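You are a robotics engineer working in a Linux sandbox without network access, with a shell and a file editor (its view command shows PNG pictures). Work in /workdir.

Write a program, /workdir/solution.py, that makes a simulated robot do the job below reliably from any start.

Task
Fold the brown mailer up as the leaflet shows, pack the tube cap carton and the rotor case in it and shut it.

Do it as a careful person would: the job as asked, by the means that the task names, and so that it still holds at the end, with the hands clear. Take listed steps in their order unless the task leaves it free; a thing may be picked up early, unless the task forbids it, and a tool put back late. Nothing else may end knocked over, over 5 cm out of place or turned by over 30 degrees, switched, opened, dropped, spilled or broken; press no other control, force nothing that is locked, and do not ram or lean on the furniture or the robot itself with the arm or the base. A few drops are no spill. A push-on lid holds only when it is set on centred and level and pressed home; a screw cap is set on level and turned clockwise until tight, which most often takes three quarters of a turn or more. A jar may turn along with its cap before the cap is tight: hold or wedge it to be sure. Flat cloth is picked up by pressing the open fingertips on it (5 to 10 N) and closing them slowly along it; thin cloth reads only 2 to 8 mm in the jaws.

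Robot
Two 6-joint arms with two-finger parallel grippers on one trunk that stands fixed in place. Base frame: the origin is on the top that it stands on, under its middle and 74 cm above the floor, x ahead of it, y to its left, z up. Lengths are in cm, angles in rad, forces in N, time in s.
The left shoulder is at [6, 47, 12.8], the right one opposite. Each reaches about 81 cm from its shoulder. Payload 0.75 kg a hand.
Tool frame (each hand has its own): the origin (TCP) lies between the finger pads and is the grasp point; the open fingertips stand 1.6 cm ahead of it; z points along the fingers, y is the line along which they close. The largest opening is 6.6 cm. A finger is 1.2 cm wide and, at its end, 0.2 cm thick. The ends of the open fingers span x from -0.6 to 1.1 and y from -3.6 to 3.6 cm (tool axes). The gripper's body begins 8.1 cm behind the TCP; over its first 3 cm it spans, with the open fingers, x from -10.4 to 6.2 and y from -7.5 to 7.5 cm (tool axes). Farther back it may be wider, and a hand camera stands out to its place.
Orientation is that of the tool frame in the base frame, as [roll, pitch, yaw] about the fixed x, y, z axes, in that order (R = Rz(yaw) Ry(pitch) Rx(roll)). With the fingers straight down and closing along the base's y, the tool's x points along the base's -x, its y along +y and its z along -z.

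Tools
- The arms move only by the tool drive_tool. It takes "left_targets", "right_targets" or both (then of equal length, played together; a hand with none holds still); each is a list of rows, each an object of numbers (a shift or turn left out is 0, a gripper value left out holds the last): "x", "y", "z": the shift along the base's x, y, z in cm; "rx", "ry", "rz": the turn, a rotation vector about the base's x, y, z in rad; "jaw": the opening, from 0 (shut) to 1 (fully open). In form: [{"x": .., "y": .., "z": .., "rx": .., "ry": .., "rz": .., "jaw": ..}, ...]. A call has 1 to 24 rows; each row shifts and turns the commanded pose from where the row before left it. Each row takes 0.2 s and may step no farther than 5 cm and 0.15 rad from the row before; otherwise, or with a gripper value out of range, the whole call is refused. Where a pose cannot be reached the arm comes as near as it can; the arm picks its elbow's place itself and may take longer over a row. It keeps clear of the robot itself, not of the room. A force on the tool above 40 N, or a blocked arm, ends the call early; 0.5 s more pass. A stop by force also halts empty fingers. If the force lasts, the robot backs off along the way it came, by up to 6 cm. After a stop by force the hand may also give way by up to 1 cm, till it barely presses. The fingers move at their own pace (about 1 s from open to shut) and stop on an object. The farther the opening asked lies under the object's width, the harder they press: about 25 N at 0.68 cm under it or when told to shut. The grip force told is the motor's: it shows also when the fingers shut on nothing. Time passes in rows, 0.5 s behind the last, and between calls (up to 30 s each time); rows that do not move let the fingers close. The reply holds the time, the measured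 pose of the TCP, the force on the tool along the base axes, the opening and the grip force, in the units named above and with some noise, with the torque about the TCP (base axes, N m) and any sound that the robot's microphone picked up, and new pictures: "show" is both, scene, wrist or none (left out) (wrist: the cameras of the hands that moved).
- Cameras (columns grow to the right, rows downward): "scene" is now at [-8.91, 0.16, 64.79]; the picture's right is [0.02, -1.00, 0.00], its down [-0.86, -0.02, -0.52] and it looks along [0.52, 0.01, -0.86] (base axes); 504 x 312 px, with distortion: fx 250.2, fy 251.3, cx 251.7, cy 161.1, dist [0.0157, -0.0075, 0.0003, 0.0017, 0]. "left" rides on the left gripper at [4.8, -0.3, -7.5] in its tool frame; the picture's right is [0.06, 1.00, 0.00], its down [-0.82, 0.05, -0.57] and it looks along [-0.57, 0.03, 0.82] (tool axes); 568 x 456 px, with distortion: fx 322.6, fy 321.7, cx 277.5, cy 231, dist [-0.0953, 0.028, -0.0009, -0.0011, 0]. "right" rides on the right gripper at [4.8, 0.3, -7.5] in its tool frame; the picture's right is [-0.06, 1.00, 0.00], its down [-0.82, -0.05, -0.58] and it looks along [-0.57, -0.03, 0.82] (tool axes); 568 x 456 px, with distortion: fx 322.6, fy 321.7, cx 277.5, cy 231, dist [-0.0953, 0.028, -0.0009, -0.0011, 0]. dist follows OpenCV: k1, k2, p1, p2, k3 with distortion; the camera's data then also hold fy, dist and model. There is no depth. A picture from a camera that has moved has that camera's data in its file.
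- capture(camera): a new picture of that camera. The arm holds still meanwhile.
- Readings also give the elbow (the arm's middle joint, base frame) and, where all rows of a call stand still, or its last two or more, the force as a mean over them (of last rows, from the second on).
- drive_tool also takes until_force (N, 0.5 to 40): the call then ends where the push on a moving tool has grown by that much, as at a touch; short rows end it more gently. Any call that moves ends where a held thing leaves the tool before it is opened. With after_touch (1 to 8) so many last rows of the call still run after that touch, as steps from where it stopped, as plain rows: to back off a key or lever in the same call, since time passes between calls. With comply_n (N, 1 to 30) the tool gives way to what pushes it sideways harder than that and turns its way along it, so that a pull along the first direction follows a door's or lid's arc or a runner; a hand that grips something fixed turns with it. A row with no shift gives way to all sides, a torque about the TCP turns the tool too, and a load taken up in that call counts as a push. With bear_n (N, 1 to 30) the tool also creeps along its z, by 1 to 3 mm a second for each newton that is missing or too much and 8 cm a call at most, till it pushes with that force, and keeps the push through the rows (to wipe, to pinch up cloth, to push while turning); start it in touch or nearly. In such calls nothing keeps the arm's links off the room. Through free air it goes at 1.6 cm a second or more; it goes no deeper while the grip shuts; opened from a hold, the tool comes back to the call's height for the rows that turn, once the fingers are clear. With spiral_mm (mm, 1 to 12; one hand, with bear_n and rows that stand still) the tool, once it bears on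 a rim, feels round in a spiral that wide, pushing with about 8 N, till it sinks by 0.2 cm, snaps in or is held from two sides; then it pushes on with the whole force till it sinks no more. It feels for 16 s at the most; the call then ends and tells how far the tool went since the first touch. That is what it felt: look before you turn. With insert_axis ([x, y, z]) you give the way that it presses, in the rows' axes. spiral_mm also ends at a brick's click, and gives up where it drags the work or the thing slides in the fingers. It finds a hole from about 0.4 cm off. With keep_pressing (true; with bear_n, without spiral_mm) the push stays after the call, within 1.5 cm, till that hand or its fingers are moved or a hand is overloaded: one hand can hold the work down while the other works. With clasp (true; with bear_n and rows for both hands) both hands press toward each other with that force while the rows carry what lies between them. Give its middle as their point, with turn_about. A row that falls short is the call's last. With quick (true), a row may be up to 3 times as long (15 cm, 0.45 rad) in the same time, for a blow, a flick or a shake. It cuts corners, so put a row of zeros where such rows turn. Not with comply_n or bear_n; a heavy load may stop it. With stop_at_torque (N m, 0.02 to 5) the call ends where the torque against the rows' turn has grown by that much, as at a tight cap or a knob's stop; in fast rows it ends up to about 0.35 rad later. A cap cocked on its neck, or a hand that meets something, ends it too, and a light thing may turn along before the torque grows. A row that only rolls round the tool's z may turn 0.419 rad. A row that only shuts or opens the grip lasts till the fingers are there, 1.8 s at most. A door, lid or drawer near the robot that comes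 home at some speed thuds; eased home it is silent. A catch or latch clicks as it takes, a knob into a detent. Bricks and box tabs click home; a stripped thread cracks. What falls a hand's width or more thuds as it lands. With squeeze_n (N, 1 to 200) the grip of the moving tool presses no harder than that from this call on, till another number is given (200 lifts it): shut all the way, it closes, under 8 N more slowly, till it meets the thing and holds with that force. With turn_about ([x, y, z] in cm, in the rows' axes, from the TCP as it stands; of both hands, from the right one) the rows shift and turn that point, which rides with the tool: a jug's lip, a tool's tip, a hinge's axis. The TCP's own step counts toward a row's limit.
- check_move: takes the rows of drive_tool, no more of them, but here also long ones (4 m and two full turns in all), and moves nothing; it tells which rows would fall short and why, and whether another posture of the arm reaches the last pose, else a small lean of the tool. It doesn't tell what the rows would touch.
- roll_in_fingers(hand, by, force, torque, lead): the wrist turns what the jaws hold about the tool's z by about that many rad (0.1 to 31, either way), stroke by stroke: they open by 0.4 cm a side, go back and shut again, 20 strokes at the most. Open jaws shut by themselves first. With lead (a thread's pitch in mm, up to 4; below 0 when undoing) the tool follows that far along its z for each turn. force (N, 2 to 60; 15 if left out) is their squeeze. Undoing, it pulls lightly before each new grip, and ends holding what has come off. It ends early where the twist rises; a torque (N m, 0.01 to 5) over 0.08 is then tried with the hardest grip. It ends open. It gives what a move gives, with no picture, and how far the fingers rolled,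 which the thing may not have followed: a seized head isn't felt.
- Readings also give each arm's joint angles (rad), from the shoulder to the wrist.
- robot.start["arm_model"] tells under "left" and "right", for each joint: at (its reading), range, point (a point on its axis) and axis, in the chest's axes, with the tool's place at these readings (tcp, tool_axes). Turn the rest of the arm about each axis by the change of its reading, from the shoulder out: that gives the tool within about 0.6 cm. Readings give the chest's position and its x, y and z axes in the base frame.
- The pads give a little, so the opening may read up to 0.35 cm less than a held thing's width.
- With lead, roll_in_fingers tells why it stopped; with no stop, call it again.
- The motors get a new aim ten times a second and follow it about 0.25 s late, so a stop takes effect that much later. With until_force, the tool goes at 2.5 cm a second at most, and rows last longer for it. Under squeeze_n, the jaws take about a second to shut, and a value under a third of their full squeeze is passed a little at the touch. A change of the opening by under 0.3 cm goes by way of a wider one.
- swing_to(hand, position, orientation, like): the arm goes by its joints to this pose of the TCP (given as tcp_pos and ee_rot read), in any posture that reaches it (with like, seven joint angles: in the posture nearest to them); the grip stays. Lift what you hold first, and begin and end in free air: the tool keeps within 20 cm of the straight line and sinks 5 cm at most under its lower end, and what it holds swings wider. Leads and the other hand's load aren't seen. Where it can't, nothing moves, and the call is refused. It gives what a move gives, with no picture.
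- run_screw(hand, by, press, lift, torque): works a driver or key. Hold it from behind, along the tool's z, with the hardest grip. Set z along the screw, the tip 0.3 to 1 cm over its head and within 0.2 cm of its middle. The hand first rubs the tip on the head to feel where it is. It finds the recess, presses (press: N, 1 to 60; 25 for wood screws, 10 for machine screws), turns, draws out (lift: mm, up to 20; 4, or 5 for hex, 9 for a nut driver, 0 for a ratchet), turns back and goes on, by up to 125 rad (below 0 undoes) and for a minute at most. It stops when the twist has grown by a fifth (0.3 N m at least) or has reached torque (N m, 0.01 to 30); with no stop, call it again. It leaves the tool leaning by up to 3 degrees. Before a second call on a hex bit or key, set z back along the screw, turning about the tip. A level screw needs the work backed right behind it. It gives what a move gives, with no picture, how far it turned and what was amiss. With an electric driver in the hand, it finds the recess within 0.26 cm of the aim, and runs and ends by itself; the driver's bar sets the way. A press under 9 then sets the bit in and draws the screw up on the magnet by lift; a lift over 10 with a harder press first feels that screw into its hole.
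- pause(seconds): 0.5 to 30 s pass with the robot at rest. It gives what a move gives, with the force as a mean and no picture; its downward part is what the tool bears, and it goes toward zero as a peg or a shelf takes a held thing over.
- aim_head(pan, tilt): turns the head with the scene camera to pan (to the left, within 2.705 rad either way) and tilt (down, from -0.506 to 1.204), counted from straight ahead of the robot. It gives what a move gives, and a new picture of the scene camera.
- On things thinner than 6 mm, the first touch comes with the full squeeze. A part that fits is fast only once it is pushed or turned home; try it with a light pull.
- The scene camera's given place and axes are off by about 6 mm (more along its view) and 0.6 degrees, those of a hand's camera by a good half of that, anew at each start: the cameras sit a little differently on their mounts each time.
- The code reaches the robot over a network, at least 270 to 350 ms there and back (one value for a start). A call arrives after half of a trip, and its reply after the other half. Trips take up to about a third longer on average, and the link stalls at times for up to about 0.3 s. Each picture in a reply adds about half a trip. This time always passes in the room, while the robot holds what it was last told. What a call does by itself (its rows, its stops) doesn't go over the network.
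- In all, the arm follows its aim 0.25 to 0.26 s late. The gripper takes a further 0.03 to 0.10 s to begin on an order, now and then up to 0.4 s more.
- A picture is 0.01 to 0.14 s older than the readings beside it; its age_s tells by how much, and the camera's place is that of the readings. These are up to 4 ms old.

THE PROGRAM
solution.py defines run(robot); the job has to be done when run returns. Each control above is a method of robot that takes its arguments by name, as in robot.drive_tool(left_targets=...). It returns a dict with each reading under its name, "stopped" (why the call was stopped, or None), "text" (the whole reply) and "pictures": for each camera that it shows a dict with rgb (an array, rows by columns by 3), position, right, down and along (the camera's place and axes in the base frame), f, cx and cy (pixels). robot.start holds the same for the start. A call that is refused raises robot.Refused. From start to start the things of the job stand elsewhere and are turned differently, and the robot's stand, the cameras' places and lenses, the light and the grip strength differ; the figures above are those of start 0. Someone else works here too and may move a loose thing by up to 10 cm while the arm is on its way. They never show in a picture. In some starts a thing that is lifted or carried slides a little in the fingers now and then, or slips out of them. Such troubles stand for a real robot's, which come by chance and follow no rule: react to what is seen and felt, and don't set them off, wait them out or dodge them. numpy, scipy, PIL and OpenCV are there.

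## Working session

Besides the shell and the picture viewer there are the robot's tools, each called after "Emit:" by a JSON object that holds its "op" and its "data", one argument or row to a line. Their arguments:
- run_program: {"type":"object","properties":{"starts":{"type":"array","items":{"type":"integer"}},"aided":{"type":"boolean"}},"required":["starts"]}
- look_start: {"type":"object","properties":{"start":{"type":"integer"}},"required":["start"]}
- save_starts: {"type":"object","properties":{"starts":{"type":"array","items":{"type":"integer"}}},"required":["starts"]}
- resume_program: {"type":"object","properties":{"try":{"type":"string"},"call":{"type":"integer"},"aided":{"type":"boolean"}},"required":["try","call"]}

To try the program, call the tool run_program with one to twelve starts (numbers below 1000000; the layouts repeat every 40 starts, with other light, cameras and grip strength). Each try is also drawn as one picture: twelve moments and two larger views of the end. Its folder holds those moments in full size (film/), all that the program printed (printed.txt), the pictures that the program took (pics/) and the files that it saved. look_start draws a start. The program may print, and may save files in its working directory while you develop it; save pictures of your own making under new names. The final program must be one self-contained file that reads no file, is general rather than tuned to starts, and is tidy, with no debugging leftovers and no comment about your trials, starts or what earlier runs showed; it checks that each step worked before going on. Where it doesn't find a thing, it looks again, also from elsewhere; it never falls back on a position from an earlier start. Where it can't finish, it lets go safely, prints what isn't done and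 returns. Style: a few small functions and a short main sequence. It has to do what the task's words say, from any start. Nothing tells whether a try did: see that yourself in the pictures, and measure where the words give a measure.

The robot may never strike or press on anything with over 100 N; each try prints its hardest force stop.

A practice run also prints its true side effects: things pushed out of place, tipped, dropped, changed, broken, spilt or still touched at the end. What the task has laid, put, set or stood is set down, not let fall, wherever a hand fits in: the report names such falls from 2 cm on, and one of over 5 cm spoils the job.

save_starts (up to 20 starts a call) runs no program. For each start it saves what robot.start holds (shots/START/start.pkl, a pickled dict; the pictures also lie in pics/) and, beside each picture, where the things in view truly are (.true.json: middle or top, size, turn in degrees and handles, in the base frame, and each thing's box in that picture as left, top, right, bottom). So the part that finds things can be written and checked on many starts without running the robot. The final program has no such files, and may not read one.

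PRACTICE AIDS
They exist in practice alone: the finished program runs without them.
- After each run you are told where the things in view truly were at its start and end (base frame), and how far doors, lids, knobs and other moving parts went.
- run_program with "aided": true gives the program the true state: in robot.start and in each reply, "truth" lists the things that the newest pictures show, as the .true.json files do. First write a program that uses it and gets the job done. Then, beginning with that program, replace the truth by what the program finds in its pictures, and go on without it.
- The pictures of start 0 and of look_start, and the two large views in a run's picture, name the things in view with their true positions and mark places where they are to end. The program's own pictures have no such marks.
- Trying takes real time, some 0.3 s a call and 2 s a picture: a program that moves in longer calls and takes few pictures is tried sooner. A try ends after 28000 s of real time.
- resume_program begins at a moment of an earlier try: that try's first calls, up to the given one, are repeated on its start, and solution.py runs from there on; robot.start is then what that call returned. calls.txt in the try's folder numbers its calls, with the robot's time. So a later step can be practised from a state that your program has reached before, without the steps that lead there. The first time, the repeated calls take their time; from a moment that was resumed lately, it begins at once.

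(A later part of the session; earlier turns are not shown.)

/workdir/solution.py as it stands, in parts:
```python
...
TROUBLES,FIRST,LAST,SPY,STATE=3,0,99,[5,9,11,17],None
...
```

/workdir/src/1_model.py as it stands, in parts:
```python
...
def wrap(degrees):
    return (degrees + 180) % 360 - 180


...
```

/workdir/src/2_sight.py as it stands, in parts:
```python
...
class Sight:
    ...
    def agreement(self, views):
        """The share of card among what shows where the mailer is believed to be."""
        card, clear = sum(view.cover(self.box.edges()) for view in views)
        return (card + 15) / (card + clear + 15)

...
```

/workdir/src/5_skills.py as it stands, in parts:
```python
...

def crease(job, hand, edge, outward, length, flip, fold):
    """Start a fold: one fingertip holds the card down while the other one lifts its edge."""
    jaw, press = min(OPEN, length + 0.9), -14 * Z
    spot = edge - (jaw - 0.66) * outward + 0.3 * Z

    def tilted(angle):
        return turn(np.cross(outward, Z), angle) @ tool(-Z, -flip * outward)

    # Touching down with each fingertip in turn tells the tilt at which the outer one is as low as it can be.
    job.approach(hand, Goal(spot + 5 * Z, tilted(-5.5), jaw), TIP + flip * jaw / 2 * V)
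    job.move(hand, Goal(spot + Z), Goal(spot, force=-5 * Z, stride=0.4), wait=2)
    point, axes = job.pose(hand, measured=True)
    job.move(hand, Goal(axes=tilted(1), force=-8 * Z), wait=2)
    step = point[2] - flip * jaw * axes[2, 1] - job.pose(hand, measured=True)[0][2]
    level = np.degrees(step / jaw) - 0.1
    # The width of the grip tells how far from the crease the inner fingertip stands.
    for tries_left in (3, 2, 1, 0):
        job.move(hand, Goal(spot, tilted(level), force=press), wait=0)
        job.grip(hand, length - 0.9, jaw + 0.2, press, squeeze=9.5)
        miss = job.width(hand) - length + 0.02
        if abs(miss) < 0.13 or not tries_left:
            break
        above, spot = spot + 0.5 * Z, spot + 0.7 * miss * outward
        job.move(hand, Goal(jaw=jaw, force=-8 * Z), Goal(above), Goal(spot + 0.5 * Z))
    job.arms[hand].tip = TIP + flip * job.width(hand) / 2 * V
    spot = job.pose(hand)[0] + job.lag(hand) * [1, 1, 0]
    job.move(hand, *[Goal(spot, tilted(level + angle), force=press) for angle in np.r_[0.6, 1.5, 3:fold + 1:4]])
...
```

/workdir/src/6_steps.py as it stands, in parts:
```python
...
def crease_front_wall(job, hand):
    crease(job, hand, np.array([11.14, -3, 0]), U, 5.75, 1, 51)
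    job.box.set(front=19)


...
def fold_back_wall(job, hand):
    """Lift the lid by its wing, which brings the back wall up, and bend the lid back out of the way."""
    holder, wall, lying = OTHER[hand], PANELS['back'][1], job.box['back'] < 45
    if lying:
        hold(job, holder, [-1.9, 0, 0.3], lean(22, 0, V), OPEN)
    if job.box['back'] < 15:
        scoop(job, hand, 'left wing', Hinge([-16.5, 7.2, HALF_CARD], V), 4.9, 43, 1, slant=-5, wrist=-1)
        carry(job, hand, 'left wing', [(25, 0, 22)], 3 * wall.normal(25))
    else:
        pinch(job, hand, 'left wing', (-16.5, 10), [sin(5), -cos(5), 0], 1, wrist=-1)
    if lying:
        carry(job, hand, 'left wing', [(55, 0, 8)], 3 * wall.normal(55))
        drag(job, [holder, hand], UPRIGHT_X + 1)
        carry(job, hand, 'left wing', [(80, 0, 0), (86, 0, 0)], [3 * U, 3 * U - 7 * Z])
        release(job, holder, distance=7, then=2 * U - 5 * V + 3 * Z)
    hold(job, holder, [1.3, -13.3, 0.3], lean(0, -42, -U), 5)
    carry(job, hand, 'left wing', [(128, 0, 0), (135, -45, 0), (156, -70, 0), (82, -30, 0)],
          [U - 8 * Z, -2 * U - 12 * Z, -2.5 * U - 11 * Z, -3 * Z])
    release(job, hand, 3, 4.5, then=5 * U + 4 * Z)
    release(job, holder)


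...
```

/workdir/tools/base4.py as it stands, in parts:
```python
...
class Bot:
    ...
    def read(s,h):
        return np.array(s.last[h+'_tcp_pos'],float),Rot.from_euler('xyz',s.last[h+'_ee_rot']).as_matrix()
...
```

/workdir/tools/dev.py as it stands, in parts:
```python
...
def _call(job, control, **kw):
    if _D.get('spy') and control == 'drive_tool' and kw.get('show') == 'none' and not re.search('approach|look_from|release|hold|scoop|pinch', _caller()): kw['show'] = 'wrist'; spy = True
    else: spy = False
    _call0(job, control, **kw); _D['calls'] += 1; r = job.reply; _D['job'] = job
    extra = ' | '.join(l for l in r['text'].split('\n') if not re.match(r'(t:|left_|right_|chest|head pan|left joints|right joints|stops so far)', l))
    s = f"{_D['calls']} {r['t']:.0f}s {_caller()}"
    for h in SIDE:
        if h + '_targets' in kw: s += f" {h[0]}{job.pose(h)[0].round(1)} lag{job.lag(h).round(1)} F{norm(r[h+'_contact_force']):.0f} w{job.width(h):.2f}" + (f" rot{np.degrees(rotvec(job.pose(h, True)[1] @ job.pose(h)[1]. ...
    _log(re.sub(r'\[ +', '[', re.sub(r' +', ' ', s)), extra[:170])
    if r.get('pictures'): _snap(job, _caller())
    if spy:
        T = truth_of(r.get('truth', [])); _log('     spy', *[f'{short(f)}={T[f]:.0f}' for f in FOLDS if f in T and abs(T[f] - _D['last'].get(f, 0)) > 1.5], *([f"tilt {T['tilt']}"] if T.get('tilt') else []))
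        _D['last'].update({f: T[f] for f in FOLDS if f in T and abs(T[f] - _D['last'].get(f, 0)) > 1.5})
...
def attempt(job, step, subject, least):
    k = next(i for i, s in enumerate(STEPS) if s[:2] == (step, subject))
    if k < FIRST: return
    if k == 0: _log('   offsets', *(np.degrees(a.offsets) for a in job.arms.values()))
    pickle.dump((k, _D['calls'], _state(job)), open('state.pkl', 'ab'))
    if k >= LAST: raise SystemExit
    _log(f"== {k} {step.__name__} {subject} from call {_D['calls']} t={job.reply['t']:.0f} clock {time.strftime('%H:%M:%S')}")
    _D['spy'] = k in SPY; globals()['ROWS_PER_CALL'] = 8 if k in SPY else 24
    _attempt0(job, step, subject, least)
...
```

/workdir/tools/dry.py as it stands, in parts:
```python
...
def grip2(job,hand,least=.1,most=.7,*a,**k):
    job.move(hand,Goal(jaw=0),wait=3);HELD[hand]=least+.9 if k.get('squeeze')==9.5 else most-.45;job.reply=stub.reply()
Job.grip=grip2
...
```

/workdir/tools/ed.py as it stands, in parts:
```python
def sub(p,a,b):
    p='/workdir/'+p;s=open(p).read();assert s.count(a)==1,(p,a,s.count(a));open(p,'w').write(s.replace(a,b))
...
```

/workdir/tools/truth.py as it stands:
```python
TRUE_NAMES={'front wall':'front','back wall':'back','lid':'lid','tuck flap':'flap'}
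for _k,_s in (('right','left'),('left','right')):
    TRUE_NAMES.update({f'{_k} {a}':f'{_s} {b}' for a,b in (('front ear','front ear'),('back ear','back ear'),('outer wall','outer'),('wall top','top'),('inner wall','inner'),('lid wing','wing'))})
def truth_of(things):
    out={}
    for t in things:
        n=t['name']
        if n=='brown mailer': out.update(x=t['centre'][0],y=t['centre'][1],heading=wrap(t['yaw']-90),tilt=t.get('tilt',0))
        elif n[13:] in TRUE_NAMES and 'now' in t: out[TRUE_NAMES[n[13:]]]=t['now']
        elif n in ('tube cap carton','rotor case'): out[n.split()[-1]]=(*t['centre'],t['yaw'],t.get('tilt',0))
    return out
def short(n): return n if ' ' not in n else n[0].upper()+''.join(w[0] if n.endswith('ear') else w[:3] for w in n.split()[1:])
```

View /workdir/v/a.png

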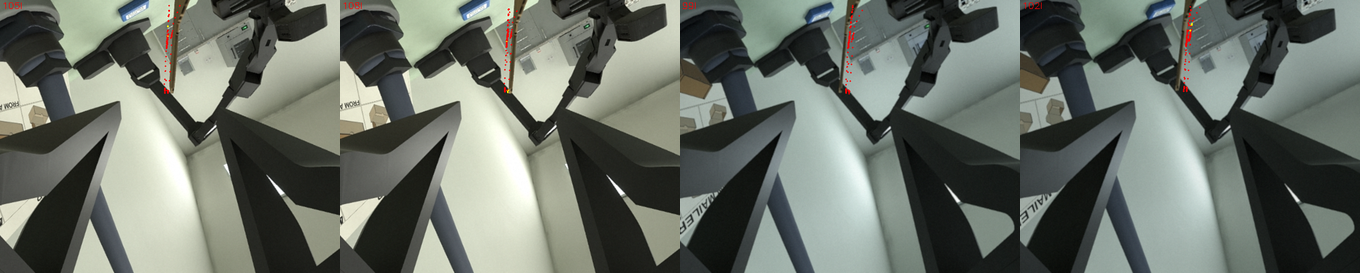

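```bash
cd /workdir; awk '/^== 13/{p=1} p' runs/069_start2/log.txt | grep -vE "item|hold_front|pinch_front|release" | cut -c1-170 | sed -E 's/<fold_wing//; s/Ltop.*//' | head -42
```

```text
== 13 fold_wing left from call 288 t=867 clock 04:50:28
289 871s approach<pinch r[5.2 -6.8 9.7] lag[0.1 0.2 -0.2] F6 w3.00 
   #104 glance 1.00 at 26.1,-0.3,-2 agree 0.99 clear 3 err -0.26,-0.21,0.0 back=86 lid=-29(-4) flap=59(+4) 
291 874s grip<pinch r[5. -2.8 4. ] lag[0.2 0.3 -0.2] F4 w0.22 
293 880s swing<route 
294 881s approach l[-13.4 16.8 9.5] lag[-0.1 -0.1 -0. ] F4 w0.42 
   #105 glance 0.85 at 25.7,-0.3,-0 agree 0.90 clear 18 err -0.62,-0.08,0.7 back=82 lid=-36 Lwin=-26(+41) 
295 887s fold_wing l[-8.8 3.5 9.4] lag[0.4 0.2 0.1] F9 w0.98 
296 890s fold_wing l[-8. 7.1 10.2] lag[0. -0. 0.] F4 w4.73 
299 898s swing<route 
300 900s look_from<survey l[3.2 21.3 19. ] lag[-0. 0. -0.2] F4 w6.55 r[3.4 -20.7 19. ] lag[0.1 0.2 0.1] F5 w6.61 
   #106 follow 0.94 at 26.0,-0.6,1 agree 0.94 clear 61 err -0.34,-0.16,-0.3 
! fold_wing (left) did not take.
301 904s approach<pinch r[5.1 -6.8 9.7] lag[0.1 0.1 0.1] F6 w3.00 
   #107 glance 0.99 at 26.0,-0.7,1 agree 0.99 clear 3 err -0.28,-0.25,-0.5 
303 908s grip<pinch r[5.1 -2.8 4. ] lag[0. 0. 0.1] F4 w0.22 
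305 914s approach<pinch l[-16.4 12.8 12.6] lag[0.1 0.1 0.2] F2 w3.95 
   #108 glance 0.95 at 25.4,-0.6,2 agree 0.96 clear 13 err -0.78,-0.24,0.7 back=82(+4) 
306 916s pinch l[-10.6 10. 9.2] lag[0. 0.1 0. ] F3 w3.95 
307 918s grip<pinch l[-10.6 10. 9.2] lag[-0.1 0. -0.1] F5 w0.20 
308 923s carry l[-8.8 10.1 10.9] lag[-0. -0.1 0.1] F3 w0.20 
310 930s swing<route 
311 931s approach l[-13.4 16.8 8.7] lag[0. -0.1 -0.1] F2 w0.78 
   #109 glance 0.96 at 25.5,-1.0,2 agree 0.98 clear 4 err -0.57,-0.48,1.0 Lwin=14(+3) 
312 938s fold_wing l[-8.6 3.5 9.5] lag[-0. 0.2 -0.1] F5 w0.73 
313 940s fold_wing l[-7.8 7.1 10.2] lag[0. 0. -0.] F3 w4.73 
316 949s swing<route 
317 951s look_from<survey l[4.3 21.8 19. ] lag[-0.1 -0. -0.2] F3 w6.61 r[2.8 -20.1 19. ] lag[0.2 0.1 0. ] F5 w6.61 
   #110 follow 0.96 at 25.5,-0.9,4 agree 0.95 clear 44 err -0.39,-0.12,-0.1 Lwin=92(-3) 
== 14 fold_wing right from call 317 t=951 clock 04:52:16
318 955s approach<pinch l[5.2 6.8 9.7] lag[-0.1 -0.3 -0.1] F5 w3.00 
   #111 glance 0.99 at 25.7,-1.0,4 agree 0.99 clear 4 err -0.25,-0.15,0.1 
320 959s grip<pinch l[5.1 2.8 4. ] lag[0.2 -0.3 0.1] F4 w0.22 
322 964s approach<pinch r[-14.1 -13.5 14.7] lag[0. -0.2 0.2] F5 w4.00 
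   #112 glance 0.96 at 25.6,-1.0,4 agree 0.97 clear 10 err -0.45,-0.16,0.6 
323 966s pinch r[-9.8 -10.3 10.2] lag[0.1 -0. -0. ] F4 w4.00 
324 968s grip<pinch r[-9.8 -10.3 10.2] lag[0.1 -0. -0. ] F5 w0.20 
325 972s carry r[-9. -10.1 10.9] lag[-0. 0. 0.1] F7 w0.20 
! fold_wing (right): swing_to was refused: it found no way there; nothing moved.
329 983s look_from<survey l[4.7 21.7 19. ] lag[0.1 -0. -0.3] F5 w6.61 r[2.1 -20.2 19. ] lag[0.2 -0.1 0.2] F5 w6.58 
   #113 follow 0.92 at 25.7,-1.0,3 agree 0.95 clear 47 err -0.40,-0.08,0.4 
330 986s approach<pinch l[5.1 6.8 9.7] lag[-0. 0.1 -0.3] F6 w3.00 
```

```bash
cd /workdir; for s in 7 15 36 1 5 9; do echo "## $s"; awk '/^== 5/{p=1} /^== 6/{p=0} /^!/{p=0} p' runs/069_start$s/log.txt | awk '/hold<fold_back_wall r\[1/{q=1} q' | grep -E "carry|spy [a-zA-Z]|follow" | sed -E 's/carry<fold_back_wall //; s/ agree.*err/ err/; s/^[0-9]+ [0-9]+s //; s/^ +spy/ ->/' | cut -c1-110 | paste -sd' ' | sed 's/ l\[/\n l[/g'; done
```

```text
## 7
l[1.3 11.7 9.5] lag[1. 0.3 -0.4] F11 w0.18   -> Lwin=1 Rout=-4 Rtop=2 tilt 1
 l[-1.1 11.7 9.5] lag[0.8 0.4 -0.1] F28 w0.18   -> Lbe=-7 Lout=2 Rbe=-6 Rout=-8 Rtop=4 tilt 2
 l[-3.1 11.7 9.8] lag[3.1 0.4 -0.7] F8 w0.18 stopped in row 5 (left hand): the force on the tool passed its lim  -> Lbe=-21 Lwin=4 Rbe=-21 tilt 2
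## 15
l[1.4 11.7 9.4] lag[1.2 0.2 -0.4] F9 w0.18   -> Lwin=2
 l[-1. 11.7 9.5] lag[0.8 0.2 -0. ] F25 w0.18   -> Lbe=-6 Lout=2 Rbe=-6 Rout=-6 Rtop=4 tilt 2
 l[-2.9 11.7 9.8] lag[0.7 0.2 -0.2] F13 w0.18   -> Rout=-8 tilt 2
 l[-9.5 11.7 10.2] lag[0. -0.1 0.1] F9 w0.18   -> lid=-28 Lwin=4 Rout=-10 Rtop=6 tilt 3
 l[-9.5 11.7 10.2] lag[-0. -0.1 0.1] F9 w0.18   -> tilt 3    #60 follow 0.94 at 27.9,0.4,5 err 0.24,-0.19,0.5 Lbe=-6(+6) Lwin=10 Rbe=-6(+6) Rout=-0 Rtop=0
## 36
l[1.3 11.7 9.5] lag[1.1 0.5 -0.3] F9 w0.22   -> Lwin=6 Rinn=16
 l[-1. 11.7 9.5] lag[1. 0.5 -0.2] F24 w0.21   -> Lbe=-5 Lout=2 Rbe=-4 Rout=-8 Rtop=5 tilt 2
 l[-3. 11.7 9.8] lag[0.8 0.2 -0.3] F10 w0.24   -> Lbe=-4 Rout=-10 tilt 3
 l[-9.6 11.7 10.1] lag[0.2 -0.2 -0.3] F13 w0.19   -> lid=-19 Lwin=7 Rtop=7 tilt 3
 l[-9.6 11.7 10.1] lag[0.1 -0. -0.4] F10 w0.19   -> lid=-16 Rtop=2 tilt 2    #47 follow 0.90 at 29.2,0.7,6 err -0.22,-0.16,-0.4 Lwin=12 Rout=-0 Rtop=-1
## 1
l[1.5 11.1 9.3] lag[0.6 0. -0.3] F11 w0.20   -> Rtop=3
 l[-0.9 11.1 9.5] lag[0.4 0.2 -0.2] F23 w0.20   -> Lbe=-5 Lout=2 Rbe=-4 Rout=-6 Rtop=5 tilt 1
 l[-2.8 11.1 9.8] lag[0.2 0.1 -0.3] F11 w0.20   -> tilt 1
 l[-9.4 11.1 10.3] lag[-0.1 0.1 -0.2] F9 w0.20   -> lid=-28 tilt 1
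 l[-9.4 11.1 10.3] lag[-0.2 0.1 -0.2] F5 w0.20   -> Rout=-4 tilt 1    #50 follow 0.98 at 27.1,0.4,2 err -0.15,-0.15,-0.2 Lbe=-5(+5) Lwin=8 Rbe=-5(+5) Rout=-0 Rtop=1
## 5
l[1.4 11.8 9.4] lag[1.2 0.3 -0.4] F9 w0.18   -> Lwin=2 Rout=-3 Rtop=2 tilt 1
 l[-1. 11.8 9.5] lag[0.9 0.3 -0.1] F27 w0.18   -> Lbe=-6 Lout=2 Rbe=-5 Rout=-8 Rtop=6 tilt 2
 l[-2.9 11.8 9.8] lag[0.7 0.2 -0.4] F10 w0.22   -> tilt 2
 l[-9.5 11.8 10.2] lag[-0.1 -0.1 0. ] F8 w0.18   -> lid=-28 Lwin=4 Rout=-10 tilt 3
 l[-9.5 11.8 10.2] lag[-0.1 -0.1 0. ] F10 w0.18   -> tilt 3    #53 follow 0.94 at 27.8,0.5,5 err 0.33,0.31,-0.1 Lbe=-6(+6) Lwin=10 Rbe=-6(+6) Rout=-0 Rtop=0
## 9
l[1.7 10.7 9.3] lag[0.8 -0. -0.6] F14 w0.20   -> Rout=-4 Rtop=4 tilt 1
 l[-1.3 10.7 9.8] lag[0.4 0.1 -0.2] F18 w0.20   -> Lbe=-4 Lout=2 Rbe=-2 Rout=-6 Rtop=5 tilt 2
 l[-2.3 10.7 9.4] lag[0.2 0. -0.3] F15 w0.20   -> Lbe=-13 Rbe=-13 tilt 2
 l[-8.7 10.7 10.4] lag[0.3 -0.1 0.1] F9 w0.20   -> lid=-39 Lbe=-3 Rbe=-3 Rout=-4 Rtop=4 tilt 1
 l[-9.6 10.7 10.2] lag[0.2 -0.1 0.1] F11 w0.20   -> lid=-36 Rout=-2 tilt 1    #53 follow 0.97 at 27.3,0.5,1 err -0.11,0.21,-0.0 Lwin=8
```

```bash
cd /workdir; cat tools/build.py | head -40; grep -E "^== 5" runs/069_start36/log.txt runs/069_start5/log.txt; awk '/^== 5/{p=1} /^== 6/{p=0} /^!/{p=0} p' runs/069_start36/log.txt | grep -E "glance|slide|carry|hold<" | head -16 | cut -c1-150
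```

```text
"""build.py final | dev [last=K] [spy=1,2] [from=RUN:STEP]"""
import sys,glob,pickle,base64
src=''.join(open(f).read() for f in sorted(glob.glob('/workdir/src/[0-9]*.py')))
if sys.argv[1]=='dev':
    o=dict(a.split('=') for a in sys.argv[2:]);first=0;state=None
    if 'weak' in o: src=src.replace('FULL_SQUEEZE = 200','FULL_SQUEEZE = '+o['weak'])
    if 'from' in o:
        run,k=o['from'].split(':');first=int(k);d=glob.glob(f'/workdir/runs/{run}*')[0];f=open(d+'/state.pkl','rb')
        while True:
            kk,calls,S=pickle.load(f)
            if kk==first: break
        state=base64.b64encode(pickle.dumps(S)).decode();print('resume',d.split('/')[-1],'call',calls)
    src+='\n\n'+open('/workdir/tools/truth.py').read()+f"TROUBLES,FIRST,LAST,SPY,STATE={o.get('troubles',2)},{first},{o.get('last',99)},[{o.get('spy','')}],{state!r}\n"+open('/workdir/tools/dev.py').read()
    if 'extra' in o: src+=open(o['extra']).read()
open('/workdir/solution.py','w').write(src);print(len(src.split('\n')),'lines')
runs/069_start36/log.txt:== 5 fold_back_wall left from call 83 t=274 clock 04:37:46
runs/069_start5/log.txt:== 5 fold_back_wall left from call 100 t=329 clock 04:38:54
   #32 glance 0.97 at 31.1,-0.3,1 agree 0.97 clear 14 err -0.26,-0.12,0.6
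88 286s hold<fold_back_wall r[-1.9 -0. 0.3] lag[0.1 -0.2 -0.4] F17 w6.54 
89 288s hold<fold_back_wall r[-1.9 -0. 0.3] lag[0.1 -0.2 -0.4] F18 w6.54 
   #33 glance 0.92 at 30.8,-0.6,1 agree 0.94 clear 11 err -0.67,-0.42,0.5
95 303s carry<fold_back_wall l[-15.2 10.7 5.7] lag[0. 0.1 -0.2] F2 w0.19 
96 304s carry<fold_back_wall l[-14.8 10.8 6.3] lag[0.1 0.1 -0.1] F1 w0.21 
97 307s carry<fold_back_wall l[-12. 11. 9.2] lag[-0.1 0. -0.2] F10 w0.22 
98 308s carry<fold_back_wall l[-11.2 11. 9.8] lag[-0. 0. -0.1] F10 w0.22 
99 311s slide<drag l[-11.2 11. 9.8] lag[0.2 -0.1 0.1] F9 w0.19 r[-1.6 0.3 0.3] lag[-0.4 -0.2 -0.3] F10 w6.58 
100 313s slide<drag l[-11.2 11. 9.8] lag[0.2 -0. 0.1] F5 w0.19 r[-1.6 0.3 0.3] lag[-0.1 -0. -0.3] F8 w6.56 
101 316s carry<fold_back_wall l[-5.9 11.1 11.5] lag[-0. -0. 0.] F22 w0.22 
   #41 glance 0.73 at 26.9,-0.6,1 agree 0.78 clear 114 err -2.23,-1.23,-6.6 tilt 2 lid=11(-10) Lwin=9(-9)
107 330s hold<fold_back_wall r[1.3 -13.3 0.3] lag[-0. -0.1 0. ] F20 w4.99 
108 331s hold<fold_back_wall r[1.3 -13.3 0.3] lag[-0. -0.1 0. ] F21 w4.99 
109 333s carry<fold_back_wall l[1.3 11.7 9.5] lag[1.1 0.5 -0.3] F9 w0.22 
110 336s carry<fold_back_wall l[-1. 11.7 9.5] lag[1. 0.5 -0.2] F24 w0.21 
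```

```bash
cd /workdir; python3 - <<'EOF'
exec(open('tools/ed.py').read())
sub('src/2_sight.py',"(card + 15) / (card + clear + 15)","(card + 40) / (card + clear + 40)")
sub('src/5_skills.py',"def crease(job, hand, edge, outward, length, flip, fold):","def crease(job, hand, edge, outward, length, flip, fold, squeeze=9.5):")
sub('src/5_skills.py',"length + 0.9), -14 * Z","length + 0.9), -1.48 * squeeze * Z")
sub('src/5_skills.py',"press, squeeze=9.5)","press, squeeze)")
sub('src/6_steps.py',"U, 5.75, 1, 51)","U, 5.75, 1, 51, squeeze=13)")
sub('src/6_steps.py',"[(80, 0, 0), (86, 0, 0)], [3 * U, 3 * U - 7 * Z])","[(85, 0, 0), (42, 0, 0)], [3 * U, 0 * U])")
sub('src/6_steps.py',"""[(128, 0, 0), (135, -45, 0), (156, -70, 0), (82, -30, 0)],
          [U - 8 * Z, -2 * U - 12 * Z, -2.5 * U - 11 * Z, -3 * Z])""","""[(70, 0, 0), (128, 0, 0), (135, -45, 0), (152, -70, 0), (76, -30, 0)],
          [3 * U - 3 * Z, -4 * Z, -2.5 * U - 11 * Z, -2.5 * U - 9 * Z, -Z])""")
sub('tools/dev.py',"kw['show'] = 'wrist'; spy = True","kw['show'] = 'both' if FINE else 'wrist'; spy = True")
sub('tools/dev.py',"= 8 if k in SPY else 24","= (FINE or 8) if k in SPY else 24")
sub('tools/dev.py',"""*([f"tilt {T['tilt']}"] if T.get('tilt') else []))""","""*([f"tilt {T['tilt']}"] if T.get('tilt') else []), *([f"err {job.box['x']-T['x']:.1f},{job.box['y']-T['y']:.1f},{wrap(job.box['heading']-T['heading']):.0f}"] if FINE and 'x' in T else []))""")
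sub('tools/build.py','f"TROUBLES,FIRST','f"FINE={o.get(\'fine\',0)}\\nTROUBLES,FIRST')
sub('tools/dry.py',"if k.get('squeeze')==9.5 else","if len(a)>1 else")
EOF
python3 tools/build.py dev troubles=1 spy=5 fine=3 from=069_start36:5 last=6
```

```text
resume 069_start36 call 83
1489 lines
```

```bash
cd /workdir; ls; wc -l src/*
```

```text
pics
runs
shots
solution.py
src
start0
tools
v
  295 src/1_model.py
  256 src/2_sight.py
   48 src/3_items.py
  173 src/4_moves.py
  152 src/5_skills.py
  266 src/6_steps.py
  136 src/7_packing.py
   62 src/8_main.py
 1388 total
```

Emit:
{"op": "resume_program", "data": {
  "try": "069_start36",
  "call": 83,
  "aided": true
}}

```text
start 36: the program ran to its end; ended at 396 s after 68 calls; force stops 0; side effects: none; picture: runs/070_start36/film.png
truly, at the start (base frame, cm): brown mailer middle [16.3, -9.4, 0.2], turned 105.0 degrees; tube cap carton middle [0.0, 23.3, 0.9], turned -102.0 degrees; brown mailer inside top [15.9, -9.5, 0.3], turned 105.0 degrees; rotor case middle [7.6, -31.3, 0.9], turned 63.0 degrees; brown mailer left inner wall middle [21.0, -26.6, 0.2], turned to -0.0 degrees (shut 90.0, open 0.0); brown mailer left wall top middle [20.2, -23.5, 0.2], turned to -0.0 degrees (shut 90.0, open 0.0); brown mailer left front ear middle [26.7, -17.2, 0.2], turned to -0.0 degrees (shut 90.0, open 0.0); brown mailer left outer wall middle [19.3, -20.3, 0.2], turned to -0.0 degrees (shut 90.0, open 0.0); brown mailer left back ear middle [11.3, -21.4, 0.2], turned to 0.0 degrees (shut 90.0, open 0.0); brown mailer front wall middle [24.1, -7.3, 0.2], turned to 0.0 degrees (shut 90.0, open 0.0); brown mailer left lid wing middle [3.3, -22.7, 0.2], turned to 0.0 degrees (shut 90.0, open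 0.0); brown mailer back wall middle [8.5, -11.5, 0.2], turned to -0.0 degrees (shut 90.0, open 0.0)
truly, at the end (base frame, cm): brown mailer middle [27.2, 0.6, 0.2], turned 90.0 degrees; tube cap carton middle [0.0, 23.3, 0.9], turned -102.0 degrees; brown mailer inside top [26.8, 0.6, 0.3], turned 90.0 degrees; rotor case middle [7.6, -31.3, 0.9], turned 63.0 degrees; brown mailer right inner wall middle [27.2, 18.3, 1.1], turned to 18.0 degrees (shut 90.0, open 0.0); brown mailer left inner wall middle [27.3, -17.0, 1.1], turned to 18.0 degrees (shut 90.0, open 0.0); brown mailer right lid wing middle [16.9, 9.9, 9.5], turned to 7.0 degrees (shut 90.0, open 0.0); brown mailer left lid wing middle [16.7, -8.7, 9.3], turned to 0.1 degrees (shut 90.0, open 0.0); brown mailer right front ear middle [33.4, 10.9, 2.7], turned to -0.2 degrees (shut 90.0, open 0.0); brown mailer right wall top middle [27.2, 15.2, 0.2], turned to 0.8 degrees (shut 90.0, open 0.0); brown mailer left wall top middle [27.2, -14.0, 0.2], turned to 1.3 degrees (shut 90.0, open 0.0); brown mailer left front ear middle [33.5, -9.6, 2.7], turned to -0.2 degrees (shut 90.0, open 0.0); brown mailer right back ear middle [21.0, 10.9, 2.8], turned to -6.1 degrees (shut 90.0, open 0.0); brown mailer right outer wall middle [27.2, 11.9, 0.2], turned to 0.3 degrees (shut 90.0, open 0.0); brown mailer left back ear middle [21.0, -9.6, 2.8], turned to -6.1 degrees (shut 90.0, open 0.0); brown mailer left outer wall middle [27.2, -10.7, 0.2], turned to -0.0 degrees (shut 90.0, open 0.0)
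truly, parts that move: brown mailer left inner wall turns from 90 (shut) to 0 (open) degrees: -0 at the start, -0 to 45.2 on the way, 18 at the end; brown mailer left wall top turns from 90 (shut) to 0 (open) degrees: -0 at the start, -0.5 to 1.6 on the way, 1.3 at the end; brown mailer left front ear turns from 90 (shut) to 0 (open) degrees: -0 at the start, -0.2 to 0.1 on the way, -0.2 at the end; brown mailer left outer wall turns from 90 (shut) to 0 (open) degrees: -0 at the start, -0.8 to 0.4 on the way, -0 at the end; brown mailer left back ear turns from 90 (shut) to 0 (open) degrees: 0 at the start, -18.7 to 0.2 on the way, -6.1 at the end; brown mailer front wall turns from 90 (shut) to 0 (open) degrees: 0 at the start, 0 to 123.3 on the way, 67.4 at the end; brown mailer left lid wing turns from 90 (shut) to 0 (open) degrees: 0 at the start, 0 to 0.1 on the way, 0.1 at the end; brown mailer back wall turns from 90 (shut) to 0 (open) degrees: -0 at the start, -0.1 to 75.5 on the way, 72.1 at the end
```

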